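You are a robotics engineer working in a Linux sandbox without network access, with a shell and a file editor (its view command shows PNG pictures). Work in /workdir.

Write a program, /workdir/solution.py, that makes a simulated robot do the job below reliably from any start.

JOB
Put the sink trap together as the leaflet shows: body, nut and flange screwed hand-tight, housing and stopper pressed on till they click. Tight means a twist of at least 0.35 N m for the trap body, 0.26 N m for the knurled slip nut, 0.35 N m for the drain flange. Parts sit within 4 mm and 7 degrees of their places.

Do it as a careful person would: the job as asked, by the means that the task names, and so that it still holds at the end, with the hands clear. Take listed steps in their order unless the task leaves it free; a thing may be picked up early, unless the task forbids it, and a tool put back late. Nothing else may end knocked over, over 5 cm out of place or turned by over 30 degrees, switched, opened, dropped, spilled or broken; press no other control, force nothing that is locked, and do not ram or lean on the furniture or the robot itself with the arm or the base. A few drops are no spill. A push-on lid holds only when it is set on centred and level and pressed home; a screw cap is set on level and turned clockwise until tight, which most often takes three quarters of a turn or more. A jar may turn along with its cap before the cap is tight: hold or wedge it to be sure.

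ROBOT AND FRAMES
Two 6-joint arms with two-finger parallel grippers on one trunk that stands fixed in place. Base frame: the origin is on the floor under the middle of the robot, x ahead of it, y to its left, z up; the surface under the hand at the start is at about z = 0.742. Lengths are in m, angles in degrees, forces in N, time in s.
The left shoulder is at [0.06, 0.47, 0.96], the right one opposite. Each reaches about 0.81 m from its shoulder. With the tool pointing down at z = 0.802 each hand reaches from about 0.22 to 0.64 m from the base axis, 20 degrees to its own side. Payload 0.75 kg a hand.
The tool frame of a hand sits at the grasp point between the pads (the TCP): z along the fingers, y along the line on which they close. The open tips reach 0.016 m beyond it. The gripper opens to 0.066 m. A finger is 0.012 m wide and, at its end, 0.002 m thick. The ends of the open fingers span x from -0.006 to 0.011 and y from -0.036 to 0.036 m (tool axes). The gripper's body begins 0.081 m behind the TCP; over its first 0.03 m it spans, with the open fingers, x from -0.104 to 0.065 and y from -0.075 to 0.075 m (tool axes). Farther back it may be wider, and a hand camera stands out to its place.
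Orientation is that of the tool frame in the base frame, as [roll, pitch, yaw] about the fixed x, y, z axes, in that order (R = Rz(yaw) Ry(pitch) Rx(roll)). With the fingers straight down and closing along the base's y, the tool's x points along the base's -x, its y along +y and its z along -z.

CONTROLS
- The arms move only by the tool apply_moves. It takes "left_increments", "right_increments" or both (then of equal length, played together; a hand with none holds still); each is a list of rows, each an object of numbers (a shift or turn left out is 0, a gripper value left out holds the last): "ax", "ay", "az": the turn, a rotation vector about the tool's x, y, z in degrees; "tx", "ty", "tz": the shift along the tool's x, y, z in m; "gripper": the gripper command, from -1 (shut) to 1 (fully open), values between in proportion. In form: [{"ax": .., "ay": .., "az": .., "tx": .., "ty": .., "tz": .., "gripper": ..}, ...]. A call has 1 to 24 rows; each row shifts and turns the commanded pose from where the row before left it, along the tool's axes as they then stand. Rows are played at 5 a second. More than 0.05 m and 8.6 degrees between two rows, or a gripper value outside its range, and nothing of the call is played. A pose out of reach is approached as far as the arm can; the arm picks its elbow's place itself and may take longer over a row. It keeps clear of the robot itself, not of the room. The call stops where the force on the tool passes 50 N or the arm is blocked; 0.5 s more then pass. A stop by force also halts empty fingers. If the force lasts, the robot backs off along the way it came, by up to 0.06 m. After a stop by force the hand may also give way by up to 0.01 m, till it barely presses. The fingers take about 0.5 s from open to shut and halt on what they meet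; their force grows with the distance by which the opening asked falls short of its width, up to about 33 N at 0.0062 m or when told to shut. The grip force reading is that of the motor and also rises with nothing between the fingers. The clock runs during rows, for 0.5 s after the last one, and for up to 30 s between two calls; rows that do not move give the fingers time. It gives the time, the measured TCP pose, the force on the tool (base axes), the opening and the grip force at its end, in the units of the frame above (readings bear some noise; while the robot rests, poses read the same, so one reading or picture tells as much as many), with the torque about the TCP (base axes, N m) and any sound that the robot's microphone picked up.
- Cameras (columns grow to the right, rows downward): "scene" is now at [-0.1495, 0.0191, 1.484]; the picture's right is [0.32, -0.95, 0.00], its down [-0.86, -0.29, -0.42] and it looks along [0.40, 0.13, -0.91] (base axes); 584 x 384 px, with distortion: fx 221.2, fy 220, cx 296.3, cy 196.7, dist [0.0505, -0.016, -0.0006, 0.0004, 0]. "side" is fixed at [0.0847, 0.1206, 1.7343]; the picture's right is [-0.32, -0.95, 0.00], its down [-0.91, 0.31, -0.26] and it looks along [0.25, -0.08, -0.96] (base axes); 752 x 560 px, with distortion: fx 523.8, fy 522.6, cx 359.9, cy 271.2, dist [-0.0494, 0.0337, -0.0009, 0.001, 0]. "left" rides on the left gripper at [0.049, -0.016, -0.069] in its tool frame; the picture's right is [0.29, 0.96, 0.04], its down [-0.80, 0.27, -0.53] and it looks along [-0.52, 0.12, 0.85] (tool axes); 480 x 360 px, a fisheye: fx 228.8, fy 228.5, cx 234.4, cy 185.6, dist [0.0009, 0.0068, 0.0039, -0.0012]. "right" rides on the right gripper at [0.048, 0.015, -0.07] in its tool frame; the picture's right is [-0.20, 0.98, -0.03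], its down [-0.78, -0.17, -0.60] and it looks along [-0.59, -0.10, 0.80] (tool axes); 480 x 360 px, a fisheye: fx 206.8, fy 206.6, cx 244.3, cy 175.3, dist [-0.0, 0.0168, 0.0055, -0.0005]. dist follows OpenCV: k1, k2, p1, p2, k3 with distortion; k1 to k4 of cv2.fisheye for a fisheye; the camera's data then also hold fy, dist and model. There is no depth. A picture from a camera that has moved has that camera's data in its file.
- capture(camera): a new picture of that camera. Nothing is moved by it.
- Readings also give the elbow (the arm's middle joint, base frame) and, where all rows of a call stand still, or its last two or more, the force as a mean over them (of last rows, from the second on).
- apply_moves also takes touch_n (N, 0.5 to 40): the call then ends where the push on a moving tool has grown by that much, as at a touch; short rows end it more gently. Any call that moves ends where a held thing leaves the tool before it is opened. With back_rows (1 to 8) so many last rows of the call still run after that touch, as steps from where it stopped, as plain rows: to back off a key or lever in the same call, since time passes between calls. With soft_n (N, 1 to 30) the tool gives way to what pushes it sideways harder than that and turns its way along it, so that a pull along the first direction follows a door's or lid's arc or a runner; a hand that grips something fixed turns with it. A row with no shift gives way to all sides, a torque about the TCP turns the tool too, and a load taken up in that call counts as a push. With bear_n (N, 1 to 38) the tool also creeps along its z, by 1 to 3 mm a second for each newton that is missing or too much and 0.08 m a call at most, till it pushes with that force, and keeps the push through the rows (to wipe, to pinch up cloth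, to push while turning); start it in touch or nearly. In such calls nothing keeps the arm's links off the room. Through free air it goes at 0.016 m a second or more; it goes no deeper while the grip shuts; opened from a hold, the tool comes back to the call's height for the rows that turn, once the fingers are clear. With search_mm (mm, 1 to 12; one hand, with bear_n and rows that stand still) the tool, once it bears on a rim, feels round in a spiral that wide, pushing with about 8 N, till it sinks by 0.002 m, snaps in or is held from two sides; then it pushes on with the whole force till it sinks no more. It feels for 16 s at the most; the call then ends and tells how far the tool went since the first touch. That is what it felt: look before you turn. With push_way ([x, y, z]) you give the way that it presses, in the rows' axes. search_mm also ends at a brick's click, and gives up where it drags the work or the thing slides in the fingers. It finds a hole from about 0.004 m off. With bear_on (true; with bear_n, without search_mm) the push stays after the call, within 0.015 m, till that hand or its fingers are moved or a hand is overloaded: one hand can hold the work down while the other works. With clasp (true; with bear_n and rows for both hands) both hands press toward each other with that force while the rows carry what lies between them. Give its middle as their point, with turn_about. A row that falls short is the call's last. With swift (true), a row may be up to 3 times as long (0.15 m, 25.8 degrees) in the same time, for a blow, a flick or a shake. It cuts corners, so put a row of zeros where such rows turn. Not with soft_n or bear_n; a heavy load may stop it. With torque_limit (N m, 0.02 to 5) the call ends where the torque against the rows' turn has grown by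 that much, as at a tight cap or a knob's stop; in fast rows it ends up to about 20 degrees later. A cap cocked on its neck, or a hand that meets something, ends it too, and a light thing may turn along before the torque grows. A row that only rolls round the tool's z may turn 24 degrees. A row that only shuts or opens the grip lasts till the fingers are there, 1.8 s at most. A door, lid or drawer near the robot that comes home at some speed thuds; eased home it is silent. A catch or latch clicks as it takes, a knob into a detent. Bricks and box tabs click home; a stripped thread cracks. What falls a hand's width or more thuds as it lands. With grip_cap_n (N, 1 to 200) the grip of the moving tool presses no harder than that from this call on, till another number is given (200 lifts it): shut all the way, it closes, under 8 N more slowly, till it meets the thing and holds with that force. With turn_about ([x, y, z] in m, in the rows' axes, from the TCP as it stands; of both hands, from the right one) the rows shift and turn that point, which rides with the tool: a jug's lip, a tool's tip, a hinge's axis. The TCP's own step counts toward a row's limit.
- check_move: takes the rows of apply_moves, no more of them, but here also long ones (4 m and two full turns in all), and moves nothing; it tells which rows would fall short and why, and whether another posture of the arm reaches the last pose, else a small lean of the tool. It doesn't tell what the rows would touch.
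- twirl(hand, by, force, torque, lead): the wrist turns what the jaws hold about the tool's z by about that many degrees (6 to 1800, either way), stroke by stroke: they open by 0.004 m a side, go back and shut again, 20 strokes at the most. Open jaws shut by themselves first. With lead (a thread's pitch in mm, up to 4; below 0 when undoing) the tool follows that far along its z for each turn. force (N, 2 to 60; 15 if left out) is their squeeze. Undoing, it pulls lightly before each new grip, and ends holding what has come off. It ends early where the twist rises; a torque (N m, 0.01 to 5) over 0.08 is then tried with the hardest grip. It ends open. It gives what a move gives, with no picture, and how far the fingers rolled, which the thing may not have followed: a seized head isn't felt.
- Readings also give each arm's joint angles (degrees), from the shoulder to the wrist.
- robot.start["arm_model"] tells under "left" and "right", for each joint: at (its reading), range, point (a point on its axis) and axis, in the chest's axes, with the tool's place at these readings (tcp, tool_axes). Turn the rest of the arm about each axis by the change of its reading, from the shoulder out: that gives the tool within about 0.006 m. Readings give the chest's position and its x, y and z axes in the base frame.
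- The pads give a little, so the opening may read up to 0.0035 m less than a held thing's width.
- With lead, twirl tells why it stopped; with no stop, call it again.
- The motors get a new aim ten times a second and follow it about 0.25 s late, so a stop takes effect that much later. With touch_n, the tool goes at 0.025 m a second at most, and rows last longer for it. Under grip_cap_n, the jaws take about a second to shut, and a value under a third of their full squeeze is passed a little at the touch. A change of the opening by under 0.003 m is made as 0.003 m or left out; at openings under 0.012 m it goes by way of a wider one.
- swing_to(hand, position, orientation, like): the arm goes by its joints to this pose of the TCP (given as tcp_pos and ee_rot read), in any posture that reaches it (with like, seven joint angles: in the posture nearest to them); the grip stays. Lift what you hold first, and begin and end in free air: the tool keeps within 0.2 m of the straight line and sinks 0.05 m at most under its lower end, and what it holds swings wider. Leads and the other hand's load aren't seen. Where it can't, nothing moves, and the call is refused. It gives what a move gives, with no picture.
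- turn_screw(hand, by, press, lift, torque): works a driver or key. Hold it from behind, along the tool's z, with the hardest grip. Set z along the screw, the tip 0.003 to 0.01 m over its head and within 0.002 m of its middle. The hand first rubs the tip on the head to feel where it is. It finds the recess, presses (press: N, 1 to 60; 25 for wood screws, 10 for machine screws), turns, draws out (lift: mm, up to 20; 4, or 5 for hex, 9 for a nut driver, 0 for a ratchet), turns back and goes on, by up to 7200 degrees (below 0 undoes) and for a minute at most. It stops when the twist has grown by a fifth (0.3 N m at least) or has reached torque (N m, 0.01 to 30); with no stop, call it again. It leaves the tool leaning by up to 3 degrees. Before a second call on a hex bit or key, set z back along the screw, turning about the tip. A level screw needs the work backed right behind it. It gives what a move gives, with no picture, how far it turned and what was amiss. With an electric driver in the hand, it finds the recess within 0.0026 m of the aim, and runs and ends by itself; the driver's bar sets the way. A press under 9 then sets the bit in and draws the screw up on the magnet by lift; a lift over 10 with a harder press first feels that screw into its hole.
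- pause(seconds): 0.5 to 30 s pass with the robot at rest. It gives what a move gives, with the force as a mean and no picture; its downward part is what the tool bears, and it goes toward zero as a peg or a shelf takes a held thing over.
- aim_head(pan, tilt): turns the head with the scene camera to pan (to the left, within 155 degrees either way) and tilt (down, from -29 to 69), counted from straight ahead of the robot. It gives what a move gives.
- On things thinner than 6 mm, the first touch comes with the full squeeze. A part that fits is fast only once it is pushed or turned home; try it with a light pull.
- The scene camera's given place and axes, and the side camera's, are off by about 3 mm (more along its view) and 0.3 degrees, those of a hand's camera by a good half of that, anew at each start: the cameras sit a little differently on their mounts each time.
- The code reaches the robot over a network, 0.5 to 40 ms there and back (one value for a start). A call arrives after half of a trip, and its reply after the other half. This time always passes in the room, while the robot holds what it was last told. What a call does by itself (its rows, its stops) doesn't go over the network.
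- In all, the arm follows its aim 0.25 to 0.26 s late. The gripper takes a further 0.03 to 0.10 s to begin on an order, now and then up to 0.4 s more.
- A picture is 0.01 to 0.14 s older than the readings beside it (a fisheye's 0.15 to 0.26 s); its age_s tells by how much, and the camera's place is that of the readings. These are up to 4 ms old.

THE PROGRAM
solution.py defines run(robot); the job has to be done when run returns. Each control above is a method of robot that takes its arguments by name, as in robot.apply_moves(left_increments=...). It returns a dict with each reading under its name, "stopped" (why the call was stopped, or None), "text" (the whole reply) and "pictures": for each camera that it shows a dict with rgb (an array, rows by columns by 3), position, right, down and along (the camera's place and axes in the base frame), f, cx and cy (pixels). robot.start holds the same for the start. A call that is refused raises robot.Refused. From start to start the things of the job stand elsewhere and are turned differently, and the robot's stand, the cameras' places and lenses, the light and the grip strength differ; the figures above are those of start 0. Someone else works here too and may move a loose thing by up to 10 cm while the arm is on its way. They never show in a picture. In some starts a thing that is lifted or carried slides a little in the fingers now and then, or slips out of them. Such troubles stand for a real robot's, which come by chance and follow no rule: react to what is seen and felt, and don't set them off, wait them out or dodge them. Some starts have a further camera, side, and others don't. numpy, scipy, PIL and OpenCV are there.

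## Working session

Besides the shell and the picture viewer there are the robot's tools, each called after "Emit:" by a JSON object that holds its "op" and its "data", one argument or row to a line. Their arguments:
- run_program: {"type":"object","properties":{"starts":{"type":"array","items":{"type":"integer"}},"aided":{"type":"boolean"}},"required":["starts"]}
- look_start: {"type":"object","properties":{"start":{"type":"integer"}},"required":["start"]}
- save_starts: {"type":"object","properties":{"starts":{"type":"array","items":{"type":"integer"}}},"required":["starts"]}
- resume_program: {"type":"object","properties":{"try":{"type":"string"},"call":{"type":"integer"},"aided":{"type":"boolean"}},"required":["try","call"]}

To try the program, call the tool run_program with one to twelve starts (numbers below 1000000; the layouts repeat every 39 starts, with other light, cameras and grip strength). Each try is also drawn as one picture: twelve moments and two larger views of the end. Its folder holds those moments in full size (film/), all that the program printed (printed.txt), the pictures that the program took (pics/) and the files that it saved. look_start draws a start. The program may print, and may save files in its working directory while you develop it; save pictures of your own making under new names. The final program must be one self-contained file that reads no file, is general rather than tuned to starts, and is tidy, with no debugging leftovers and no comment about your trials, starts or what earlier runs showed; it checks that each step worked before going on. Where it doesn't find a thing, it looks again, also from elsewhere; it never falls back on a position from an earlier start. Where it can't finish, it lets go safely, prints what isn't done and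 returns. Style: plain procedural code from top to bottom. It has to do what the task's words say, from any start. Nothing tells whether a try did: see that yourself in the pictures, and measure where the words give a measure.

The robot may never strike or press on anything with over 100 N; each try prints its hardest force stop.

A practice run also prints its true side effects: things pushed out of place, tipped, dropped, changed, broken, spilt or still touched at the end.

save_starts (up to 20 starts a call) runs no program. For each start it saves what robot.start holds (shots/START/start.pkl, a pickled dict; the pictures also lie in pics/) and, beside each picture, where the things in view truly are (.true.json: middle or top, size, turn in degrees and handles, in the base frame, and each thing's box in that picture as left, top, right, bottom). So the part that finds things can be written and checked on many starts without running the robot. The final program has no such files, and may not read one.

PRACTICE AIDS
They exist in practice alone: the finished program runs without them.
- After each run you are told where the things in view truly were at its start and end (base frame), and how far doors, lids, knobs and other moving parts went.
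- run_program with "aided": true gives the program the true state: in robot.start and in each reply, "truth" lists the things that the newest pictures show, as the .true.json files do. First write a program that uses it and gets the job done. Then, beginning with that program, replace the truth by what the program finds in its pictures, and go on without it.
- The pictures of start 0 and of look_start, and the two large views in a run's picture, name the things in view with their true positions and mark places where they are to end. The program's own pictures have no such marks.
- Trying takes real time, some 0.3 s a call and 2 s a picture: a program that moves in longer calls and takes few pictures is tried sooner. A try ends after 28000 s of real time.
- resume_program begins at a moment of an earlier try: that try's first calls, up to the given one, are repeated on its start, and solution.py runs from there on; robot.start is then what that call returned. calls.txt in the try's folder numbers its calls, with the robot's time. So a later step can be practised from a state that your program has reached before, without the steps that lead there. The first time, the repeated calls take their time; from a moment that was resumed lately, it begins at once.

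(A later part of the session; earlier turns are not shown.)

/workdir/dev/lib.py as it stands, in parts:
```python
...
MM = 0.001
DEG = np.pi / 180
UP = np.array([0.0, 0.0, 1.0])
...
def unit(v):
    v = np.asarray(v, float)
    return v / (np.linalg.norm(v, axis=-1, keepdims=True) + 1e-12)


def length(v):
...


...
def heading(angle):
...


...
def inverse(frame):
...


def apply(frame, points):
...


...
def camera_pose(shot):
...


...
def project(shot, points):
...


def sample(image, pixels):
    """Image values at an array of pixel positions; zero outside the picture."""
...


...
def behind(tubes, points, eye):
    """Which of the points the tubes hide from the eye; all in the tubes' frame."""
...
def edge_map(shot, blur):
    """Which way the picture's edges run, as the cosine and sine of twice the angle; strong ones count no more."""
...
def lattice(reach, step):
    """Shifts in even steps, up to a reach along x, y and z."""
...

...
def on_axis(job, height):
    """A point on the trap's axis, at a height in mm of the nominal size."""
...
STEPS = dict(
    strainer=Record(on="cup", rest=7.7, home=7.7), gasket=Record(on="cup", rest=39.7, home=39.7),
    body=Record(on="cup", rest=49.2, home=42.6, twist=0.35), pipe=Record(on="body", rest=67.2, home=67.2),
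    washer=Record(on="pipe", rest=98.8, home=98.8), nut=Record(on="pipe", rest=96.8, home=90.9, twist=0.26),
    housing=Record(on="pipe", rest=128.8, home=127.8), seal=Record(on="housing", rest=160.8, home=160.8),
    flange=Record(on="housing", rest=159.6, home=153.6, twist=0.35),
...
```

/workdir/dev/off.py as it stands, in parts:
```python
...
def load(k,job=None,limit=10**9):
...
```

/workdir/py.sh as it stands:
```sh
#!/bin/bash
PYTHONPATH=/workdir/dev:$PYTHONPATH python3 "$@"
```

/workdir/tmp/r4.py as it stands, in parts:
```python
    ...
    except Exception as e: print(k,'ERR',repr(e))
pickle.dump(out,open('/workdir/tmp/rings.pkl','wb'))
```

View /workdir/tmp/m.png

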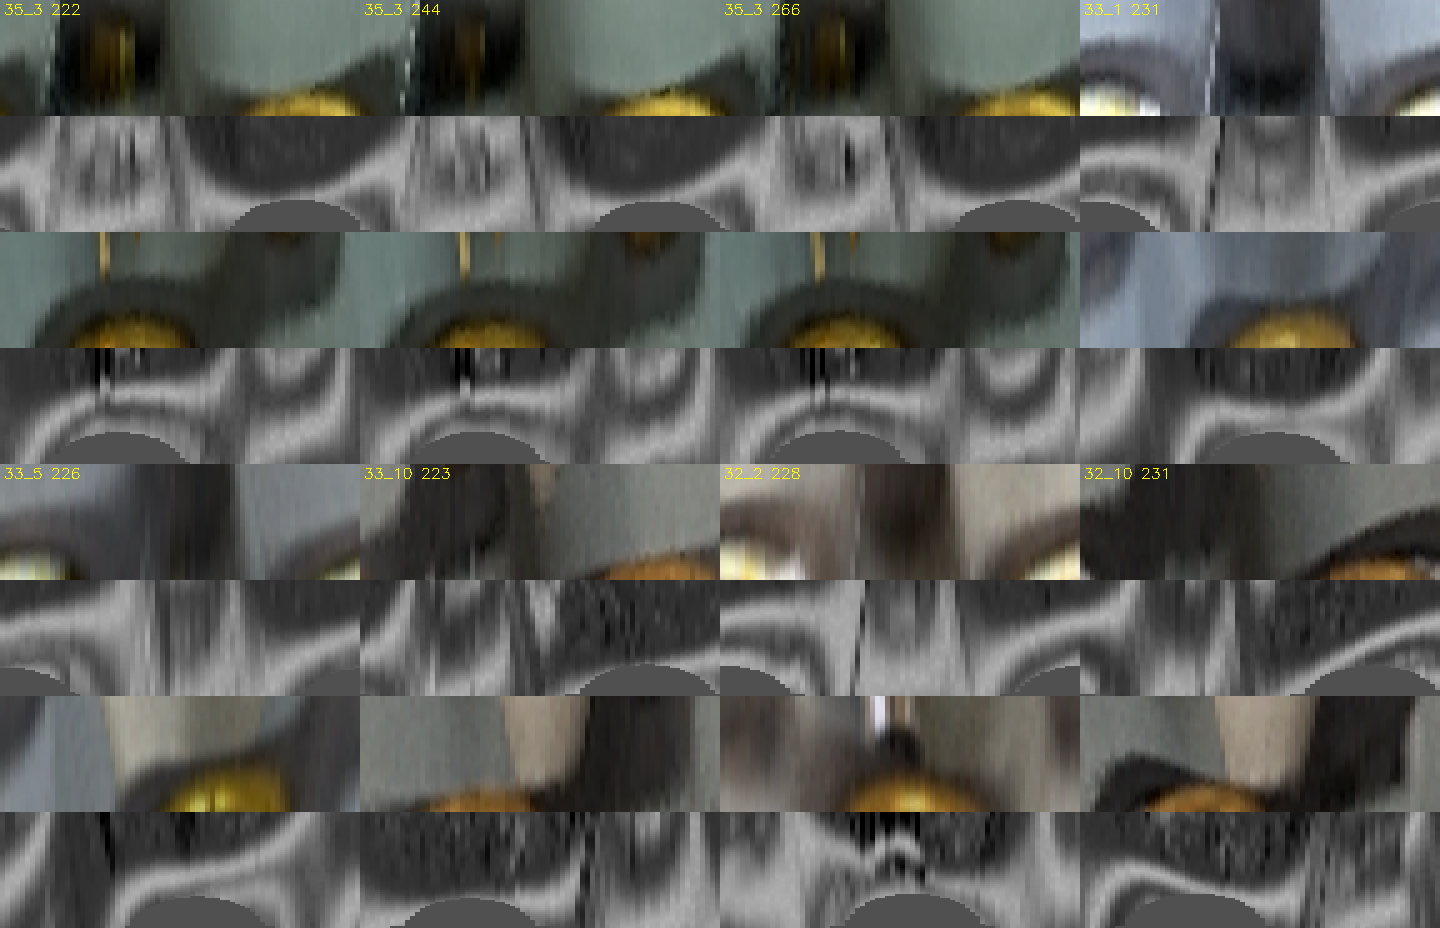

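```bash
cd /workdir && cat > tmp/r5.py <<'EOF'
from off import *
for c0,grow,cut in ((.2,.5,0),(.2,1,0),(.2,1.5,0),(.35,1,0),(.35,1,.3),(.2,1,.3),(.2,1,-.2)):
  print(c0,grow,cut)
  for tag,name,job,shots,tz,tt in pickle.load(open('/workdir/tmp/rings.pkl','rb')):
    st=STEPS[name]; ring=job.parts[name]; base=job.parts[st.on]
    ang=np.arange(72)*5*DEG; zs=np.arange(-3,20,.4)
    out=np.array([heading(a) for a in ang])
    P=on_axis(job,st.home+2.6)+ring.shape[0,1]*job.scale*out+zs[:,None,None]*MM*job.scale*UP
    E=0; cols=[]
    for s in shots:
        uv=project(s,P); al=unit(project(s,P+.1*MM*np.cross(UP,out))-uv)
        want=np.stack([al[...,0]**2-al[...,1]**2,2*al.prod(-1)],-1)
        eye=camera_pose(s)[:3,3]; into=inverse(base.frame)
        hid=behind(base.shape[-1:]*job.scale+np.array([0,grow+.8,0,0,0,0])*MM,apply(into,P.reshape(-1,3)),apply(into,eye)).reshape(P.shape[:2])
        far=(unit((P-eye)[...,:2])*out[:,:2]).sum(-1)>cut
        E=E+((sample(edge_map(s,.7),uv)*want).sum(-1)-c0)*~hid*far
    C=lattice((10,8,8),.5)+[8,0,0]
    Z=C@np.c_[np.ones(72),out[:,:2]].T
    ok=(Z.min(1)>-2.5)&(Z.max(1)<19)
    C,Z=C[ok],Z[ok]
    S=E[np.round((Z+3)/.4).astype(int),np.arange(72)].mean(1)
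    b=S.argmax(); flat=S[abs(Z).max(1)<2].max()
    print(' ',tag,name,'z %.1f tilt %.1f high %.0f'%(C[b,0],np.arcsin(length(C[b,1:])/27)/DEG,np.arctan2(C[b,2],C[b,1])/DEG),'score %.2f flat %.2f'%(S[b],flat),'| true %.1f'%tz,tt)
EOF
./py.sh tmp/r5.py; grep "take gasket" runs/03[235]*/trace.txt | cut -c1-110; sed -n '/^21[0-9] /,/^289/p' runs/035_start3/trace.txt | cut -c1-170
```

```text
0.2 0.5 0
  35_3 222 gasket z 4.0 tilt 4.8 high 27 score 0.43 flat 0.21 | true 5.9 13
  35_3 244 gasket z 4.0 tilt 6.2 high 31 score 0.42 flat 0.23 | true 5.9 13
  35_3 266 gasket z 7.0 tilt 7.7 high 106 score 0.48 flat 0.22 | true 5.9 13
  33_1 231 gasket z 8.5 tilt 6.2 high 31 score 0.58 flat 0.20 | true 7.9 9
  33_5 226 gasket z 7.0 tilt 9.5 high 63 score 0.51 flat 0.21 | true 7.6 8
  33_10 223 gasket z 2.5 tilt 1.1 high -90 score 0.24 flat 0.19 | true 0.1 0
  32_2 228 gasket z 8.5 tilt 11.4 high 49 score 0.63 flat 0.28 | true 8.5 9
  32_10 231 gasket z 6.5 tilt 9.7 high 6 score 0.49 flat 0.17 | true 5.9 12
0.2 1 0
  35_3 222 gasket z 4.5 tilt 3.8 high 34 score 0.37 flat 0.17 | true 5.9 13
  35_3 244 gasket z 7.0 tilt 6.2 high 121 score 0.37 flat 0.18 | true 5.9 13
  35_3 266 gasket z 7.5 tilt 6.7 high 108 score 0.44 flat 0.18 | true 5.9 13
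  33_1 231 gasket z 8.5 tilt 6.2 high 31 score 0.58 flat 0.17 | true 7.9 9
  33_5 226 gasket z 7.5 tilt 8.6 high 60 score 0.50 flat 0.19 | true 7.6 8
  33_10 223 gasket z 2.5 tilt 2.4 high -63 score 0.19 flat 0.15 | true 0.1 0
  32_2 228 gasket z 9.0 tilt 10.7 high 53 score 0.63 flat 0.25 | true 8.5 9
  32_10 231 gasket z 5.5 tilt 11.8 high 5 score 0.43 flat 0.12 | true 5.9 12
0.2 1.5 0
  35_3 222 gasket z 4.5 tilt 14.4 high 132 score 0.33 flat 0.14 | true 5.9 13
  35_3 244 gasket z 4.5 tilt 12.9 high 132 score 0.34 flat 0.15 | true 5.9 13
  35_3 266 gasket z 7.5 tilt 5.7 high 112 score 0.42 flat 0.16 | true 5.9 13
  33_1 231 gasket z 8.5 tilt 6.2 high 31 score 0.58 flat 0.14 | true 7.9 9
  33_5 226 gasket z 8.0 tilt 7.7 high 74 score 0.48 flat 0.15 | true 7.6 8
  33_10 223 gasket z 3.5 tilt 1.5 high -45 score 0.15 flat 0.10 | true 0.1 0
  32_2 228 gasket z 9.5 tilt 10.1 high 58 score 0.61 flat 0.23 | true 8.5 9
  32_10 231 gasket z 6.0 tilt 9.7 high 6 score 0.39 flat 0.09 | true 5.9 12
0.35 1 0
  35_3 222 gasket z 4.5 tilt 14.4 high 132 score 0.20 flat 0.07 | true 5.9 13
  35_3 244 gasket z 4.0 tilt 13.7 high 129 score 0.21 flat 0.09 | true 5.9 13
  35_3 266 gasket z 5.0 tilt 12.5 high 121 score 0.26 flat 0.09 | true 5.9 13
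  33_1 231 gasket z 8.5 tilt 6.2 high 31 score 0.38 flat 0.07 | true 7.9 9
  33_5 226 gasket z 7.5 tilt 8.6 high 60 score 0.30 flat 0.07 | true 7.6 8
  33_10 223 gasket z 0.0 tilt 5.3 high 143 score 0.05 flat 0.04 | true 0.1 0
  32_2 228 gasket z 9.0 tilt 10.7 high 53 score 0.42 flat 0.14 | true 8.5 9
  32_10 231 gasket z 5.5 tilt 11.8 high 5 score 0.25 flat 0.02 | true 5.9 12
0.35 1 0.3
  35_3 222 gasket z 4.5 tilt 14.4 high 132 score 0.19 flat 0.06 | true 5.9 13
  35_3 244 gasket z 4.0 tilt 13.7 high 129 score 0.20 flat 0.07 | true 5.9 13
  35_3 266 gasket z 5.0 tilt 12.5 high 121 score 0.22 flat 0.06 | true 5.9 13
  33_1 231 gasket z 8.5 tilt 6.2 high 31 score 0.35 flat 0.05 | true 7.9 9
  33_5 226 gasket z 7.5 tilt 8.6 high 60 score 0.29 flat 0.08 | true 7.6 8
  33_10 223 gasket z 0.0 tilt 5.3 high 143 score 0.07 flat 0.06 | true 0.1 0
  32_2 228 gasket z 9.0 tilt 10.7 high 53 score 0.35 flat 0.08 | true 8.5 9
  32_10 231 gasket z 5.5 tilt 11.8 high 5 score 0.28 flat 0.04 | true 5.9 12
0.2 1 0.3
  35_3 222 gasket z 4.5 tilt 3.8 high 34 score 0.32 flat 0.13 | true 5.9 13
  35_3 244 gasket z 7.0 tilt 6.2 high 121 score 0.33 flat 0.13 | true 5.9 13
  35_3 266 gasket z 7.5 tilt 6.7 high 108 score 0.38 flat 0.12 | true 5.9 13
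  33_1 231 gasket z 8.5 tilt 6.2 high 31 score 0.52 flat 0.11 | true 7.9 9
  33_5 226 gasket z 7.5 tilt 8.6 high 60 score 0.47 flat 0.16 | true 7.6 8
  33_10 223 gasket z 2.5 tilt 2.4 high -63 score 0.17 flat 0.13 | true 0.1 0
  32_2 228 gasket z 9.0 tilt 10.7 high 53 score 0.52 flat 0.16 | true 8.5 9
  32_10 231 gasket z 6.0 tilt 10.7 high 6 score 0.42 flat 0.11 | true 5.9 12
0.2 1 -0.2
  35_3 222 gasket z 4.5 tilt 3.8 high 34 score 0.38 flat 0.19 | true 5.9 13
  35_3 244 gasket z 7.0 tilt 6.2 high 121 score 0.38 flat 0.20 | true 5.9 13
  35_3 266 gasket z 7.5 tilt 6.7 high 108 score 0.47 flat 0.22 | true 5.9 13
  33_1 231 gasket z 8.5 tilt 6.2 high 31 score 0.59 flat 0.20 | true 7.9 9
  33_5 226 gasket z 7.5 tilt 8.6 high 60 score 0.52 flat 0.21 | true 7.6 8
  33_10 223 gasket z 2.5 tilt 2.4 high -63 score 0.21 flat 0.17 | true 0.1 0
  32_2 228 gasket z 9.0 tilt 10.7 high 53 score 0.68 flat 0.30 | true 8.5 9
  32_10 231 gasket z 5.5 tilt 11.8 high 5 score 0.44 flat 0.14 | true 5.9 12
runs/032_start10/trace.txt:183 ===== take gasket left 0.0 330.0 285.0 0.61 | z 84.6 gap 27.1 F [ 0.10  0.20 -2
runs/032_start2/trace.txt:181 ===== take gasket left 30.0 105.0 315.0 2.39 | z 302.0 gap 66.0 F [ 1.00 -0.80 -
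runs/032_start5/trace.txt:183 ===== take gasket left 20.0 105.0 315.0 1.44 | z 348.9 gap 66.0 F [ 0.60 -0.70 -
runs/033_start1/trace.txt:181 ===== take gasket left 20.0 105.0 315.0 1.21 | z 88.6 gap 25.7 F [-0.20 -0.50 -3
runs/033_start10/trace.txt:176 ===== take gasket left 0.0 330.0 285.0 0.6 | z 83.9 gap 27.2 F [ 0.90 -0.10 -3.
runs/033_start5/trace.txt:176 ===== take gasket left 20.0 105.0 315.0 1.41 | z 347.0 gap 66.0 F [ 0.90  0.70 -
runs/035_start3/trace.txt:179 ===== take gasket left 0.0 330.0 330.0 0.61 | z 88.3 gap 26.6 F [ 0.90 -0.40 -2.
210   down want 2.0 miss [ 0.28  1.45  7.93] push 0.2 | z 57.7 gap 2.9 F [ 0.70 -0.10  1.70] Mz 0.04 
211   down want 2.0 miss [ 0.08  0.90  5.93] push 0.1 | z 55.6 gap 2.9 F [ 0.40 -0.50  1.10] Mz 0.06 
212   down want 2.4 miss [-0.19  0.50  3.94] push 0.2 | z 53.5 gap 2.9 F [ 1.10 -0.50  1.30] Mz 0.03 
213   down want 2.0 miss [-0.72  0.74  1.84] push 0.1 | z 51.3 gap 2.9 F [-1.60  2.40  2.40] Mz 0.02 
214   down want 1.8 miss [-0.28  0.74  1.81] push 1.9 | z 51.3 gap 2.9 F [-1.40  2.30  4.40] Mz 0.05 
215   down want 1.8 miss [ 0.59  0.73  1.66] push 3.5 | z 51.2 gap 2.9 F [ 0.20  1.40  5.90] Mz 0.02 
215 rests -0.34 | z 51.2 gap 2.9 F [ 0.20  1.40  5.90] Mz 0.02 
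222 fit cup x1  score 0.44 moved [-0.93 -1.91  0.01] tilt [ 0.00  0.00] z -0.7 | err [ 0.31 -1.72 -0.48] ttilt 0 yaw -172.0
222 fit cup x1  score 0.46 moved [-0.06  0.03  0.01] tilt [ 0.00  0.00] z -0.7 | err [ 0.25 -1.68 -0.48] ttilt 0 yaw -172.0
227   down want 2.0 miss [-0.79  1.42 10.02] push 0.0 | z 75.3 gap 46.1 F [-0.90  1.20  1.90] Mz -0.01 
228   down want 2.0 miss [-0.34  1.17  8.90] push 0.4 | z 74.1 gap 46.1 F [ 0.90 -0.30  1.50] Mz -0.02 
229   down want 2.0 miss [-0.53  1.19  6.62] push 0.1 | z 71.7 gap 46.1 F [ 0.00 -0.60  1.30] Mz 0.02 
230   down want 2.2 miss [-0.75  1.52  3.36] push 0.0 | z 68.2 gap 46.1 F [-2.40  1.30  1.80] Mz -0.02 
231   down want 2.0 miss [-0.95  1.44  1.29] push 0.0 | z 66.1 gap 46.1 F [-1.20  1.10  1.50] Mz 0.02 
232   down want 1.3 miss [-0.90  0.83 -0.31] push 0.0 | z 64.4 gap 46.1 F [-0.30  0.70  0.70] Mz -0.03 
233   down want 2.0 miss [-1.10  0.83 22.21] push 0.0 | z 61.4 gap 46.1 F [-1.30  1.20  1.70] Mz -0.01 
234   down want 2.0 miss [-0.54  0.52 20.80] push 0.3 | z 59.9 gap 46.1 F [ 0.30  0.80  1.50] Mz -0.01 
235   down want 2.0 miss [-0.74  0.35 19.01] push 0.3 | z 58.0 gap 46.1 F [-1.30  1.70  0.30] Mz 0.02 
236   down want 2.4 miss [-0.30  0.24 16.11] push 0.0 | z 54.9 gap 46.1 F [-1.40  1.50  1.70] Mz -0.01 
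237   down want 3.6 miss [-0.14 -0.20 14.10] push 0.8 | z 52.8 gap 46.1 F [-2.50  2.30  3.40] Mz -0.01 
238   down want 2.0 miss [ 0.28 -0.41 14.09] push 2.8 | z 52.8 gap 46.1 F [-0.70  2.40  9.30] Mz 0.07 
238 reached 38.7 | z 52.8 gap 46.1 F [-0.70  2.40  9.30] Mz 0.07 
238 ring felt 10.83 | z 52.8 gap 46.1 F [-0.70  2.40  9.30] Mz 0.07 
244 fit cup x1  score 0.45 moved [-0.01 -0.28 -0.08] tilt [ 0.00  0.00] z -0.8 | err [ 0.24 -1.96 -0.55] ttilt 0 yaw -172.0
244 fit cup x1  score 0.47 moved [ 0.14 -0.04 -0.06] tilt [ 0.00  0.00] z -0.9 | err [ 0.38 -2.01 -0.61] ttilt 0 yaw -172.0
248   down want 2.0 miss [ 0.06 -0.19  9.95] push 0.1 | z 75.2 gap 46.1 F [ 0.00 -1.10  1.40] Mz 0.02 
249   down want 2.0 miss [-0.00 -0.42  8.55] push 0.4 | z 73.7 gap 46.1 F [ 0.20 -1.70  1.60] Mz 0.00 
250   down want 2.0 miss [ 0.12 -0.04  6.25] push 0.0 | z 71.3 gap 46.1 F [ 0.50 -1.30  1.70] Mz 0.01 
251   down want 2.2 miss [ 0.23 -0.03  4.18] push 0.1 | z 69.1 gap 46.1 F [ 0.80 -0.20  2.00] Mz -0.02 
252   down want 2.0 miss [-0.39  0.78  1.86] push 0.0 | z 66.7 gap 46.1 F [ 0.10 -0.90  1.70] Mz 0.01 
253   down want 1.9 miss [-0.17  0.69 -0.62] push 0.0 | z 64.1 gap 46.1 F [-0.10 -1.00  1.80] Mz -0.01 
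254   down want 2.0 miss [-0.34  0.77 22.61] push 0.0 | z 61.6 gap 46.1 F [ 0.00  0.70  1.30] Mz -0.02 
255   down want 2.0 miss [  0.01   0.36  20.93] push 0.2 | z 59.9 gap 46.1 F [ 0.00 -0.40  1.30] Mz -0.03 
256   down want 2.0 miss [-0.40  0.68 18.73] push 0.0 | z 57.5 gap 46.1 F [ 0.70  0.50  1.30] Mz -0.01 
257   down want 2.5 miss [-0.79  0.91 14.83] push 0.0 | z 53.4 gap 46.1 F [-0.60  2.10  1.60] Mz -0.02 
258   down want 4.0 miss [-1.49  1.25 10.84] push 0.0 | z 49.2 gap 46.1 F [-0.50  1.00  0.90] Mz 0.04 
259   down want 4.3 miss [-0.92  0.65 10.43] push 3.9 | z 48.8 gap 46.1 F [-3.50  3.60  6.90] Mz 0.06 
259 reached 38.7 | z 48.8 gap 46.1 F [-3.50  3.60  6.90] Mz 0.06 
259 ring felt 6.98 | z 48.8 gap 46.1 F [-3.50  3.60  6.90] Mz 0.06 
266 fit cup x1  score 0.48 moved [ 0.03  0.19  0.00] tilt [-0.00  0.00] z -0.9 | err [ 0.41 -1.81 -0.61] ttilt 0 yaw -172.0
266 fit cup x1  score 0.49 moved [-0.06  0.07 -0.00] tilt [-0.00  0.00] z -0.9 | err [ 0.35 -1.74 -0.61] ttilt 0 yaw -172.0
271   down want 2.0 miss [-0.58  1.00 11.33] push 0.0 | z 76.6 gap 46.1 F [-0.50 -0.40  1.40] Mz 0.00 
272   down want 2.0 miss [-0.84  0.30  8.15] push 0.0 | z 73.3 gap 46.1 F [-0.30  0.10  1.40] Mz 0.01 
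273   down want 2.3 miss [-0.74  0.30  6.07] push 0.1 | z 71.1 gap 46.1 F [-0.40  0.50  0.80] Mz 0.01 
274   down want 2.4 miss [-0.63  0.22  3.08] push 0.0 | z 67.9 gap 46.1 F [-1.40  1.60  1.20] Mz 0.03 
275   down want 2.0 miss [-0.28 -0.11  1.38] push 0.1 | z 66.2 gap 46.1 F [-1.50  0.00  2.20] Mz 0.00 
276   down want 1.4 miss [-0.34 -0.53 -0.31] push 0.0 | z 64.4 gap 46.1 F [-1.10  0.50  2.00] Mz 0.00 
277   down want 2.0 miss [ 0.11 -1.03 24.71] push 1.5 | z 63.8 gap 46.1 F [ 0.10  0.40  1.40] Mz 0.02 
278   down want 2.0 miss [-0.39  0.40 21.21] push 0.0 | z 60.2 gap 46.1 F [ 1.10 -1.40  1.50] Mz 0.02 
279   down want 2.0 miss [-0.38  0.50 20.60] push 1.4 | z 59.5 gap 46.1 F [-0.40  0.10  1.80] Mz 0.05 
280   down want 2.0 miss [-0.82  1.12 16.14] push 0.0 | z 54.8 gap 46.1 F [-1.20  1.70  0.50] Mz 0.05 
281   down want 3.6 miss [-0.14  0.49 14.24] push 0.9 | z 52.8 gap 46.1 F [-1.80  0.60  1.60] Mz 0.02 
282   down want 4.4 miss [  0.46   1.10  10.07] push 0.5 | z 48.4 gap 46.4 F [-2.20  2.30  2.00] Mz 0.02 
283   down want 4.0 miss [ 0.83  0.50  6.17] push 0.3 | z 44.3 gap 46.1 F [-1.70  2.50  1.90] Mz -0.02 
284   down want 2.5 miss [ 1.40  0.06  5.86] push 2.5 | z 44.0 gap 46.1 F [-2.00  1.80  2.90] Mz -0.01 
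285   down want 2.0 miss [ 1.85 -1.20  5.41] push 4.0 | z 43.5 gap 46.1 F [-0.70  1.90  5.20] Mz 0.01 
286   down want 2.0 miss [ 2.22 -1.21  3.78] push 2.2 | z 41.8 gap 46.1 F [ 1.10 -1.40  5.60] Mz 0.00 
287   down want 2.0 miss [ 2.69 -1.66  3.48] push 3.9 | z 41.5 gap 46.1 F [ 2.40 -1.70 10.70] Mz 0.01 
287 reached 38.7 | z 41.5 gap 46.1 F [ 2.40 -1.70 10.70] Mz 0.01 
287 ring felt -0.34 | z 41.5 gap 46.1 F [ 2.40 -1.70 10.70] Mz 0.01 
  true strainer [ 0.00 -1.05  7.83] yaw -25.0 tilt 0 @ 288
  true gasket [  0.00   0.00  45.56] yaw -94.0 tilt 13 @ 288
288 ===== take body right 30.0 45.0 60.0 1.49 | z 344.8 gap 65.9 F [ 1.40  0.10 -1.80] Mz -0.02 
294 fit body x1  score 0.43 moved [ 0.38  0.08 -0.07] tilt [ 0.00  0.00] z 0.1 | err [ 1.49  1.32  0.18] ttilt 0 yaw -4.0
297   down want 2.0 miss [-0.31  0.55 11.19] push 0.3 | z 73.1 gap 51.8 F [ 0.90  0.40  0.70] Mz 0.01 
298   down want 2.0 miss [-0.09  0.41  8.81] push 0.0 | z 70.6 gap 51.8 F [ 0.60  0.90  1.80] Mz 0.03 
299   down want 2.0 miss [ 0.06 -0.51  6.79] push 0.0 | z 68.5 gap 51.8 F [ 0.20  0.90  2.10] Mz 0.02 
300   down want 2.3 miss [ 0.19 -0.63  4.49] push 0.0 | z 66.1 gap 51.8 F [ 0.90  0.70  1.80] Mz 0.01 
301   down want 2.0 miss [ 0.53 -0.47  2.89] push 0.2 | z 64.4 gap 51.8 F [-0.20  0.90  2.50] Mz 0.00 
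302   down want 2.0 miss [ 0.30 -0.99  0.68] push 0.0 | z 62.1 gap 51.8 F [ 0.50  1.10  1.50] Mz 0.02 
303   down want 2.0 miss [-0.07 -1.19 11.15] push 0.5 | z 61.0 gap 51.8 F [ 0.90  0.50  1.60] Mz 0.00 
304   down want 2.0 miss [-0.67 -0.83  7.22] push 0.0 | z 56.9 gap 51.8 F [-0.80 -1.30  1.70] Mz 0.03 
305   down want 2.0 miss [-1.01 -0.51  4.81] push 0.0 | z 54.3 gap 51.8 F [-0.20 -0.40  1.30] Mz -0.02 
306   down want 2.0 miss [-0.82 -0.96  1.79] push 0.0 | z 51.1 gap 51.8 F [-0.80 -0.60  1.90] Mz 0.03 
307   down want 1.8 miss [-0.36 -0.68  1.80] push 1.8 | z 51.1 gap 51.8 F [-0.20  0.30  0.80] Mz 0.06 
308   down want 1.8 miss [-1.03 -0.08 -0.81] push 0.5 | z 48.4 gap 51.8 F [-0.50 -1.30  1.70] Mz 0.00 
309 shut w 38.0 | z 48.6 gap 35.6 F [-2.01 -1.81  2.37] Mz -0.01 
311 fit body x1 held score 0.46 moved [ 0.47  0.48 -0.46] tilt [ 0.49  0.75] z 19.1 | err [ 1.81  1.51  0.28] ttilt 0 yaw -3.0
311 fit body x1 held score 0.46 moved [ 0.60  0.50 -0.55] tilt [ 0.42  0.80] z 19.0 | err [ 1.91  1.56  0.19] ttilt 0 yaw -3.0
315 fit body x1 held score 0.48 moved [ 0.13  0.06 -0.15] tilt [  7.79  12.78] z 70.5 | err [ 0.70  0.40 -1.02] ttilt 0 yaw 10.0
315 fit body x1 held score 0.48 moved [ 0.13  0.08 -0.17] tilt [  7.80  12.77] z 70.5 | err [ 0.70  0.41 -1.03] ttilt 0 yaw 10.0
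315 fit cup x1  score 0.53 moved [ 1.24  0.62 -0.06] tilt [-0.00  0.00] z -0.9 | err [ 0.59  0.88 -0.68] ttilt 0 yaw -171.0
315 fit cup x1  score 0.56 moved [ 0.05  0.07 -0.07] tilt [-0.00  0.00] z -1.0 | err [ 0.63  0.95 -0.74] ttilt 0 yaw -171.0
319   down want 2.0 miss [  0.22   0.03  10.29] push 1.4 | z 114.1 gap 35.6 F [ 0.50  0.60  0.50] Mz 0.01 
320   down want 2.0 miss [-0.06  0.10  8.17] push 0.6 | z 111.8 gap 35.6 F [ 0.50  0.10  0.70] Mz 0.02 
321   down want 2.0 miss [ 0.30  0.42  6.18] push 0.3 | z 109.7 gap 35.6 F [ 0.10  1.60 -0.20] Mz -0.01 
322   down want 2.0 miss [ 0.07  0.03  4.38] push 0.3 | z 107.8 gap 35.6 F [ 0.80  0.90 -0.70] Mz -0.02 
323   down want 2.0 miss [ 0.21  0.14  2.87] push 0.4 | z 106.2 gap 35.6 F [ 0.60  0.50  0.00] Mz 0.01 
324   down want 2.0 miss [ 0.57  0.33  0.18] push 0.0 | z 103.4 gap 35.6 F [ 1.10  0.10 -0.40] Mz 0.04 
325 fit body x1 held score 0.49 moved [-0.20 -0.19  0.07] tilt [ 0.13  0.06] z 54.4 | err [ 1.05  0.60 -1.21] ttilt 1 yaw 12.0
325 fit body x1 held score 0.49 moved [-0.22 -0.19  0.08] tilt [ 0.15  0.06] z 54.4 | err [ 1.04  0.59 -1.20] ttilt 1 yaw 12.0
326   down want 2.0 miss [-0.37  0.54  6.51] push 0.3 | z 101.9 gap 35.6 F [ 0.00  1.20  1.80] Mz 0.01 
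327   down want 2.0 miss [-0.36  1.00  6.22] push 2.0 | z 101.6 gap 35.6 F [ 0.30  0.70  3.40] Mz 0.00 
328   down want 2.0 miss [-0.30  1.50  5.75] push 3.5 | z 101.1 gap 35.6 F [-0.10  0.60  3.30] Mz 0.03 
329   down want 2.0 miss [-0.06  2.70  4.89] push 4.7 | z 100.3 gap 35.6 F [ 1.10  1.90  5.90] Mz 0.05 
329 rests 2.89 | z 100.3 gap 35.6 F [ 1.10  1.90  5.90] Mz 0.05 
334 fit body x1 held score 0.50 moved [-0.45  0.91  0.04] tilt [ 0.09 -1.53] z 67.5 | err [ 0.66  1.37 -0.96] ttilt 2 yaw 10.0
< truncated lines 168-787 >
....27] push 0.0 | z 114.8 gap 51.8 F [-0.50  0.30  1.40] Mz 0.00 
1236   down want 2.0 miss [-0.11  0.32  6.47] push 0.1 | z 113.0 gap 51.8 F [ 0.80  0.30  2.70] Mz 0.00 
1237   down want 2.5 miss [ 0.20  0.04  3.50] push 0.0 | z 109.8 gap 51.8 F [ 0.80 -1.10  0.60] Mz -0.01 
1238   down want 2.0 miss [ 0.53  0.03  1.30] push 0.0 | z 107.5 gap 51.8 F [-0.60 -1.30  2.10] Mz -0.02 
1239   down want 1.3 miss [ 0.54 -0.07 -0.20] push 0.0 | z 105.9 gap 51.8 F [ 0.80  0.10  1.60] Mz 0.01 
1240   down want 2.0 miss [  0.35   0.03  10.17] push 0.2 | z 104.2 gap 51.8 F [ 1.10 -0.80  1.10] Mz -0.01 
1241   down want 2.0 miss [ 0.30 -0.67  8.78] push 0.4 | z 102.8 gap 51.8 F [ 0.40  0.40  1.40] Mz 0.01 
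1242   down want 2.0 miss [-1.06  0.63  5.58] push 0.0 | z 99.4 gap 51.8 F [-0.30  0.70  1.30] Mz 0.00 
1243   down want 2.2 miss [-0.41  0.42  3.77] push 0.2 | z 97.5 gap 51.8 F [-0.40 -0.20  1.90] Mz 0.00 
1244   down want 2.0 miss [-1.25  0.44  1.10] push 0.0 | z 94.7 gap 51.8 F [-1.50  1.10  0.80] Mz 0.00 
1245   down want 1.2 miss [-0.94  0.36 -0.89] push 0.0 | z 92.6 gap 51.8 F [-2.20  0.90  0.90] Mz 0.02 
1245 reached 93.43 | z 92.6 gap 51.8 F [-2.20  0.90  0.90] Mz 0.02 
1246 shut w 38.0 | z 92.6 gap 35.3 F [-0.57  0.42  5.53] Mz -0.02 
1247 bear 8 | z 92.2 gap 35.3 F [ 0.51 -1.07 14.70] Mz 0.06 
1248 turn 1710.0 -112.83 2.27 -0.02 [ 484.30  146.34] | z 91.5 gap 35.3 F [-1.90  2.00 12.80] Mz 0.28 
1249 bear 0 | z 91.7 gap 35.3 F [ 2.69 -2.98  4.89] Mz 0.00 
1257 fit body x2  score 0.44 moved [-0.22  0.48  0.06] tilt [ 0.00 -0.00] z 47.8 | err [-1.22  0.16 -0.44] ttilt 0 yaw -148.0
1257 fit body x1  score 0.45 moved [ 0.01 -0.01  0.31] tilt [-0.00  0.00] z 48.2 | err [-1.22  0.15 -0.13] ttilt 0 yaw -148.0
1260   down want 2.0 miss [ 0.06  1.17  8.40] push 0.0 | z 115.1 gap 51.8 F [ 0.80 -0.30  2.20] Mz 0.02 
1261   down want 2.0 miss [-0.15  0.71  6.10] push 0.0 | z 112.7 gap 51.8 F [-0.50  2.10  1.50] Mz 0.02 
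1262   down want 2.0 miss [-0.16  0.11  4.60] push 0.3 | z 111.1 gap 51.8 F [-0.60  0.20  2.80] Mz 0.02 
1263   down want 2.0 miss [-0.57  0.21  1.30] push 0.0 | z 107.6 gap 51.8 F [-0.20  0.30  1.60] Mz -0.01 
1264   down want 1.3 miss [ 0.04  0.11  0.62] push 0.3 | z 106.9 gap 51.8 F [-0.60  0.20  1.30] Mz -0.01 
1265   down want 2.0 miss [-0.32 -0.20 10.87] push 0.1 | z 105.1 gap 51.8 F [ 0.10 -1.30  1.80] Mz 0.01 
1266   down want 2.0 miss [-0.42 -0.18  7.89] push 0.0 | z 102.0 gap 51.8 F [-0.50  0.50  1.10] Mz 0.00 
1267   down want 2.0 miss [ 0.52 -0.77  6.70] push 0.4 | z 100.7 gap 51.8 F [ 1.70  0.20  1.20] Mz -0.01 
1268   down want 2.4 miss [ 0.37 -0.89  5.10] push 0.6 | z 99.0 gap 51.8 F [ 0.30 -0.80  1.90] Mz 0.02 
1269   down want 2.0 miss [-0.79  0.14  1.61] push 0.0 | z 95.4 gap 51.8 F [-1.20 -0.20  1.20] Mz 0.01 
1270   down want 1.6 miss [-0.20 -0.39  1.20] push 1.2 | z 94.9 gap 51.8 F [ 0.40  0.30  0.60] Mz 0.02 
1271   down want 1.2 miss [ 0.20 -0.18  0.22] push 0.7 | z 93.9 gap 51.8 F [ 1.40 -2.00  1.20] Mz 0.07 
1271 reached 93.51 | z 93.9 gap 51.8 F [ 1.40 -2.00  1.20] Mz 0.07 
1272 shut w 38.0 | z 93.2 gap 36.4 F [-0.33 -0.04  3.39] Mz 0.00 
1273 bear 8 | z 92.7 gap 36.4 F [ 0.34 -0.49 17.19] Mz 0.00 
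1274 turn 1755.0 -112.05 1.64 0.02 [ 488.10  151.61] | z 91.6 gap 35.6 F [ 1.10 -0.40 12.50] Mz 0.17 
1275 turn 1800.0 -67.12 1.71 -0.02 [ 487.08  148.34] | z 91.5 gap 35.3 F [ 3.20 -2.20 13.30] Mz 0.22 
1276 turn 1845.0 -22.32 1.91 0.01 [ 485.41  146.71] | z 91.6 gap 35.3 F [-1.30 -0.70 13.30] Mz 0.30 
1277 bear 0 | z 91.8 gap 35.3 F [-0.01 -0.49  4.62] Mz 0.00 
1284 fit body x2  score 0.43 moved [-1.18  0.35  0.12] tilt [ 0.00 -0.00] z 47.5 | err [-0.99 -0.21 -0.72] ttilt 0 yaw 89.0
1284 fit body x1  score 0.46 moved [-0.01 -0.06  0.69] tilt [ 0.00  0.00] z 48.3 | err [-1.00 -0.26 -0.03] ttilt 0 yaw 89.0
1287   down want 2.0 miss [-0.46  0.67 10.04] push 0.1 | z 117.0 gap 51.8 F [ 0.70 -0.10  1.90] Mz 0.00 
1288   down want 2.0 miss [-0.71 -0.13  8.54] push 0.3 | z 115.4 gap 51.8 F [ 1.00  0.40  2.10] Mz -0.01 
1289   down want 2.0 miss [-0.86  0.28  5.07] push 0.0 | z 111.7 gap 51.8 F [-0.90  1.90  1.80] Mz 0.03 
1290   down want 2.0 miss [-0.10 -0.21  3.47] push 0.2 | z 110.0 gap 51.8 F [-0.60 -0.30  0.70] Mz 0.04 
1291   down want 2.0 miss [ 0.34 -0.52  1.96] push 0.4 | z 108.4 gap 51.8 F [-0.30 -0.20  1.70] Mz -0.03 
1292   down want 2.0 miss [ 0.45 -0.81 -0.12] push 0.1 | z 106.3 gap 51.8 F [ 0.80 -0.70  2.10] Mz -0.02 
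1293   down want 2.0 miss [-0.15 -0.11  9.44] push 0.0 | z 103.7 gap 51.8 F [ 0.20 -1.40  1.30] Mz 0.04 
1294   down want 2.0 miss [ 0.18 -0.22  7.46] push 0.0 | z 101.6 gap 51.8 F [ 0.50 -0.60  1.80] Mz 0.03 
1295   down want 2.0 miss [ 0.39  0.27  6.56] push 1.1 | z 100.7 gap 51.8 F [ 0.20 -1.10  1.30] Mz 0.03 
1296   down want 2.1 miss [ 0.08  0.80  3.55] push 0.1 | z 97.5 gap 51.8 F [-0.50  0.00  2.00] Mz 0.04 
1297   down want 2.0 miss [ 0.34  0.50  1.26] push 0.0 | z 95.1 gap 51.8 F [ 0.40 -0.80  2.00] Mz -0.02 
1298   down want 1.3 miss [ 0.46  0.30  0.56] push 0.3 | z 94.4 gap 51.8 F [ 0.40 -1.10  1.10] Mz 0.05 
1298 reached 93.49 | z 94.4 gap 51.8 F [ 0.40 -1.10  1.10] Mz 0.05 
1299 shut w 38.0 | z 94.3 gap 36.4 F [ 1.30 -0.93  5.63] Mz 0.01 
1300 bear 8 | z 93.9 gap 36.4 F [ 0.60 -1.28 15.91] Mz 0.01 
1301 turn 1890.0 -112.01 1.89 0.02 [ 491.23  154.73] | z 91.6 gap 35.6 F [  4.30   0.00  15.50] Mz 0.28 
1302 bear 0 | z 91.9 gap 35.3 F [-0.40  0.08  3.71] Mz -0.01 
1310 fit body x2  score 0.41 moved [-0.30 -1.15  0.03] tilt [ 0.00 -0.00] z 48.1 | err [-0.91  0.22 -0.24] ttilt 0 yaw 59.0
1310 fit body x1  score 0.43 moved [-0.01  0.01  0.17] tilt [ 0.00 -0.00] z 48.2 | err [-0.92  0.23 -0.07] ttilt 0 yaw 59.0
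1313   down want 2.0 miss [-0.31  0.33 10.67] push 0.0 | z 117.6 gap 51.8 F [-0.70 -0.90  1.50] Mz -0.02 
1314   down want 2.0 miss [-1.20  0.96  7.18] push 0.0 | z 113.9 gap 51.8 F [-0.80  0.20  1.70] Mz 0.01 
1315   down want 2.3 miss [-0.56  0.45  5.19] push 0.2 | z 111.8 gap 51.8 F [-0.90  1.50  1.30] Mz 0.01 
1316   down want 2.1 miss [ 0.09  0.37  3.09] push 0.1 | z 109.6 gap 51.8 F [-0.60  0.60  1.60] Mz 0.00 
1317   down want 2.0 miss [ 0.65 -0.24  0.89] push 0.0 | z 107.3 gap 51.8 F [ 0.10 -0.30  1.70] Mz -0.01 
1318   down want 1.2 miss [ 0.37 -0.84 -0.20] push 0.1 | z 106.1 gap 51.8 F [ 0.10 -0.60  1.60] Mz -0.01 
1319   down want 2.0 miss [-0.13 -0.74 10.17] push 0.2 | z 104.4 gap 51.8 F [ 1.10 -0.60  1.30] Mz 0.02 
1320   down want 2.0 miss [-0.51 -0.55  8.37] push 0.2 | z 102.5 gap 51.8 F [ 1.00  0.10  1.90] Mz 0.05 
1321   down want 2.0 miss [-0.72 -0.45  5.78] push 0.0 | z 99.8 gap 51.8 F [-0.30  0.40  1.10] Mz 0.02 
1322   down want 2.3 miss [-0.16 -0.45  3.78] push 0.2 | z 97.7 gap 51.8 F [ 0.50 -0.30  1.50] Mz 0.00 
1323   down want 2.0 miss [-0.30 -0.34  1.51] push 0.0 | z 95.3 gap 51.8 F [-1.50  1.70  1.70] Mz 0.03 
1324   down want 1.5 miss [ 0.16 -0.24  0.39] push 0.2 | z 94.1 gap 51.8 F [ 0.70 -0.70  1.30] Mz 0.00 
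1324 reached 93.41 | z 94.1 gap 51.8 F [ 0.70 -0.70  1.30] Mz 0.00 
1325 shut w 38.0 | z 94.1 gap 36.4 F [ 0.42 -0.32  2.80] Mz 0.06 
1326 bear 8 | z 93.4 gap 36.4 F [-4.66  2.83 16.45] Mz 0.02 
1327 turn 1935.0 -112.11 1.86 0.04 [ 492.05  153.71] | z 91.8 gap 36.4 F [ 0.00 -1.40 12.50] Mz 0.21 
1328 turn 1980.0 -67.0 1.75 0.04 [ 496.80  158.27] | z 91.6 gap 36.0 F [-0.10  1.90 12.70] Mz 0.24 
1329 turn 2025.0 -22.2 1.94 0.03 [ 492.61  152.19] | z 91.3 gap 36.0 F [ 2.40 -3.10 15.80] Mz 0.25 
1330 turn 2070.0 22.55 2.2 0.02 [ 494.81  157.29] | z 91.5 gap 35.3 F [ 1.30 -0.60 13.40] Mz 0.32 
1331 bear 0 | z 91.8 gap 35.3 F [-2.75  2.12  1.07] Mz 0.00 
1338 fit body x2  score 0.42 moved [ 0.37 -0.19  0.11] tilt [-0.00 -0.00] z 47.4 | err [-1.16  0.12 -0.91] ttilt 0 yaw -104.0
1338 fit body x1  score 0.45 moved [-0.12  0.06  0.83] tilt [-0.00 -0.00] z 48.2 | err [-1.28  0.18 -0.07] ttilt 0 yaw -104.0
1341   down want 2.0 miss [  0.31   0.22  10.79] push 0.0 | z 117.7 gap 51.8 F [-0.70  0.30  2.00] Mz 0.00 
1342   down want 2.0 miss [ 0.14  0.36  7.01] push 0.0 | z 113.7 gap 51.8 F [-1.00  0.10  1.60] Mz 0.05 
1343   down want 2.4 miss [ 0.74 -0.17  5.81] push 0.6 | z 112.5 gap 51.8 F [ 1.00 -0.50  2.40] Mz -0.01 
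1344   down want 2.3 miss [-0.24 -0.47  3.51] push 0.3 | z 110.0 gap 51.8 F [ 0.10 -1.20  2.40] Mz 0.01 
1345   down want 2.0 miss [-0.62 -0.08  1.30] push 0.1 | z 107.7 gap 51.8 F [-1.80  0.30  1.40] Mz -0.01 
1346   down want 1.3 miss [-0.53 -0.06  0.01] push 0.0 | z 106.3 gap 51.8 F [-0.10  1.40  0.80] Mz 0.02 
1347   down want 2.0 miss [-0.40 -0.27  9.50] push 0.0 | z 103.7 gap 51.8 F [ 0.20 -1.80  1.00] Mz -0.01 
1348   down want 2.0 miss [-0.57 -0.28  8.20] push 0.4 | z 102.4 gap 51.8 F [-0.80 -0.20  2.50] Mz 0.02 
1349   down want 2.0 miss [-0.40  0.34  5.80] push 0.0 | z 99.8 gap 51.8 F [ 0.30  1.20  1.40] Mz 0.00 
1350   down want 2.3 miss [ 0.48 -0.29  4.11] push 0.3 | z 98.1 gap 51.8 F [ 1.50 -0.30  1.20] Mz 0.01 
1351   down want 2.0 miss [ 0.30  0.12  2.01] push 0.1 | z 95.8 gap 51.8 F [ 0.00 -0.60  1.30] Mz 0.06 
1352   down want 2.0 miss [-0.09  0.32  0.01] push 0.1 | z 93.7 gap 51.8 F [ 0.60  0.60  1.70] Mz 0.01 
1352 reached 93.29 | z 93.7 gap 51.8 F [ 0.60  0.60  1.70] Mz 0.01 
1353 shut w 38.0 | z 93.3 gap 35.3 F [ 0.40  0.08  1.75] Mz 0.03 
1354 bear 8 | z 93.0 gap 35.3 F [-1.22  1.25 14.47] Mz 0.02 
1355 turn 2115.0 -112.91 2.27 0.02 [ 495.49  158.35] | z 91.9 gap 35.3 F [-2.10  2.50 14.80] Mz 0.29 
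1356 bear 0 | z 92.2 gap 35.3 F [-1.21  0.40  3.21] Mz -0.05 
1364 fit body x2  score 0.45 moved [-0.70 -0.03 -0.01] tilt [ 0.00 -0.00] z 48.0 | err [-1.55  0.56 -0.32] ttilt 0 yaw -147.0
1364 fit body x1  score 0.46 moved [ 0.08 -0.02 -0.23] tilt [ 0.00 -0.00] z 47.7 | err [-1.47  0.54 -0.55] ttilt 0 yaw -147.0
1367   down want 2.0 miss [ 0.10  0.12  9.69] push 0.3 | z 116.0 gap 51.8 F [ 1.10  0.20  1.70] Mz -0.01 
1368   down want 2.0 miss [-0.50  0.31  7.89] push 0.2 | z 114.1 gap 51.8 F [ 0.10  0.40  1.00] Mz 0.02 
1369   down want 2.0 miss [ 0.12  0.13  5.49] push 0.0 | z 111.6 gap 51.8 F [-0.50 -1.00  1.70] Mz -0.01 
1370   down want 2.2 miss [ 0.23 -0.05  2.89] push 0.0 | z 108.9 gap 51.8 F [-0.50  0.60  1.70] Mz -0.01 
1371   down want 2.0 miss [ 0.66 -0.34  1.20] push 0.2 | z 107.1 gap 51.8 F [-0.10  0.60  1.20] Mz 0.04 
1372   down want 1.2 miss [-0.06  0.27 -1.00] push 0.0 | z 104.8 gap 51.8 F [ 1.10 -0.90  0.90] Mz -0.01 
1373   down want 2.0 miss [ 0.49 -0.06 11.07] push 2.1 | z 104.9 gap 51.8 F [ 0.60  0.10  0.90] Mz -0.02 
1374   down want 2.0 miss [-0.08  0.23  8.57] push 0.8 | z 102.3 gap 51.8 F [ 1.90  0.20  1.60] Mz 0.02 
1375   down want 2.0 miss [ 0.06 -0.07  6.98] push 0.6 | z 100.6 gap 51.8 F [ 0.30 -1.00  2.30] Mz 0.03 
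1376   down want 2.0 miss [-0.33  0.23  5.09] push 0.4 | z 98.6 gap 51.8 F [ 0.40 -1.20  2.20] Mz 0.01 
1377   down want 2.0 miss [-0.69  0.65  1.69] push 0.0 | z 95.0 gap 51.8 F [-1.00  0.60  1.70] Mz -0.02 
1378   down want 1.7 miss [-0.87 -0.03  0.50] push 0.3 | z 93.8 gap 51.8 F [-1.20  1.00  1.60] Mz 0.00 
1378 reached 92.8 | z 93.8 gap 51.8 F [-1.20  1.00  1.60] Mz 0.00 
1379 shut w 38.0 | z 92.9 gap 36.4 F [-0.91  1.05  7.17] Mz -0.02 
1380 bear 8 | z 92.5 gap 36.4 F [-1.18  0.80 14.32] Mz -0.03 
1381 turn 2160.0 -112.13 1.7 0.0 [ 501.52  165.98] | z 91.5 gap 36.0 F [ 3.20 -0.10 11.70] Mz 0.22 
1382 bear 0 | z 91.9 gap 36.0 F [-0.51  0.77  2.35] Mz -0.04 
1390 fit body x2  score 0.43 moved [ 0.10 -0.73  0.10] tilt [-0.00  0.00] z 47.6 | err [-1.26  0.43 -0.69] ttilt 0 yaw 175.0
1390 fit body x1  score 0.46 moved [-0.23  0.07  1.11] tilt [-0.00  0.00] z 48.8 | err [-1.49  0.50  0.42] ttilt 0 yaw 175.0
1393   down want 2.0 miss [-1.95  0.21  9.89] push 0.0 | z 117.3 gap 51.8 F [-0.70  0.30  1.30] Mz 0.00 
1394   down want 2.0 miss [-2.21  0.71  7.21] push 0.0 | z 114.5 gap 51.8 F [-2.60  1.10  0.60] Mz -0.02 
1395   down want 2.7 miss [-2.05  1.34  3.52] push 0.0 | z 110.6 gap 51.8 F [-3.40  2.20  1.10] Mz -0.01 
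1396   down want 2.0 miss [-1.15  2.04  1.23] push 0.0 | z 108.2 gap 51.8 F [-2.90  2.00  1.30] Mz 0.03 
1397   down want 1.2 miss [-0.17  1.53  1.03] push 1.0 | z 107.9 gap 51.8 F [-2.10  1.80  0.70] Mz 0.00 
1398   down want 1.2 miss [-1.20  1.15 -1.56] push 0.0 | z 105.2 gap 51.8 F [-4.40  3.10  0.80] Mz -0.01 
1401   down want 2.0 miss [-0.08 -0.75  7.82] push 0.0 | z 115.1 gap 51.8 F [ 1.20 -0.30  0.90] Mz -0.01 
1402   down want 2.0 miss [ 0.24 -0.85  6.73] push 0.5 | z 113.9 gap 51.8 F [ 0.00  0.00  0.50] Mz 0.02 
1403   down want 2.0 miss [ 0.48 -0.86  5.92] push 1.6 | z 113.1 gap 51.8 F [ 0.20 -0.90  2.80] Mz 0.06 
1404   down want 2.0 miss [-0.89  0.17  1.92] push 0.0 | z 108.9 gap 51.8 F [ 0.80 -0.90  1.30] Mz 0.02 
1405   down want 1.9 miss [ 0.19  0.54  1.72] push 1.7 | z 108.7 gap 51.8 F [ 0.00 -0.10  1.80] Mz 0.03 
1406   down want 1.7 miss [ 0.19  0.45  0.72] push 1.2 | z 107.6 gap 51.8 F [ 0.90  0.30  2.20] Mz 0.00 
1407   down want 2.0 miss [-0.71 -0.34 10.30] push 0.0 | z 105.1 gap 51.8 F [ 0.40 -0.40  2.20] Mz -0.01 
1408   down want 2.0 miss [-0.19 -0.33  8.12] push 0.0 | z 102.8 gap 51.8 F [-0.50  0.60  2.60] Mz 0.02 
1409   down want 2.0 miss [ 0.03 -0.63  6.42] push 0.2 | z 101.0 gap 51.8 F [-0.70  0.20  0.80] Mz 0.01 
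1410   down want 2.5 miss [ 0.28 -0.44  5.01] push 0.6 | z 99.5 gap 51.8 F [-0.20 -0.10  1.20] Mz 0.00 
1411   down want 2.0 miss [ 0.40 -0.53  3.02] push 0.3 | z 97.4 gap 51.8 F [ 0.70 -0.70  1.80] Mz 0.01 
1412   down want 2.0 miss [-0.01  0.65  0.13] push 0.0 | z 94.4 gap 51.8 F [ 0.60 -0.80  1.30] Mz 0.02 
1412 reached 93.72 | z 94.4 gap 51.8 F [ 0.60 -0.80  1.30] Mz 0.02 
1413 shut w 38.0 | z 94.1 gap 36.4 F [ 0.09 -0.37  2.68] Mz -0.01 
1414 bear 8 | z 93.6 gap 36.4 F [-2.31  2.00 14.53] Mz 0.07 
1415 turn 2205.0 -111.83 2.1 0.03 [ 501.40  167.50] | z 92.2 gap 36.4 F [ 2.10 -1.90 14.10] Mz 0.25 
1416 turn 2250.0 -67.33 2.6 0.0 [ 503.60  168.80] | z 91.5 gap 36.4 F [ 3.50 -1.10 13.20] Mz 0.30 
1417 bear 0 | z 91.8 gap 36.4 F [ 1.47 -1.25  4.50] Mz -0.04 
1424 fit body x2  score 0.43 moved [ 0.01 -0.51 -0.02] tilt [ 0.00  0.00] z 48.2 | err [-1.43  0.14 -0.07] ttilt 0 yaw 90.0
1424 fit body x1  score 0.46 moved [-0.00  0.02 -0.14] tilt [ 0.00 -0.00] z 48.1 | err [-1.43  0.15 -0.21] ttilt 0 yaw 90.0
1424 TROUBLE the body isn't screwed home ['add_part', 'screw']
  true cup [ 505.00  165.00  743.31] yaw -23.0 tilt 0 @ 1425
  true strainer [ 0.00  0.00  7.83] yaw 130.0 tilt 0 @ 1425
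  true gasket [  0.00   1.05  43.45] yaw 24.0 tilt 5 @ 1425
  true body [  0.72   0.00  48.54] yaw 90.0 tilt 0 @ 1425
  true pipe [ 54.75  77.92   0.08] yaw 4.0 tilt 0 @ 1425
  true washer [-138.99   70.55    8.26] yaw 101.0 tilt 0 @ 1425
  true nut [  75.81 -157.94    0.15] yaw 119.0 tilt 0 @ 1425
  true housing [-199.00  -97.92    0.18] yaw 29.0 tilt 0 @ 1425
  true seal [-131.61  -14.74    7.76] yaw -94.0 tilt 0 @ 1425
  true flange [-231.64 -241.12   -6.61] yaw 36.0 tilt 0 @ 1425
  true stopper [ -63.18 -504.35   -4.95] yaw 37.0 tilt 0 @ 1425
```

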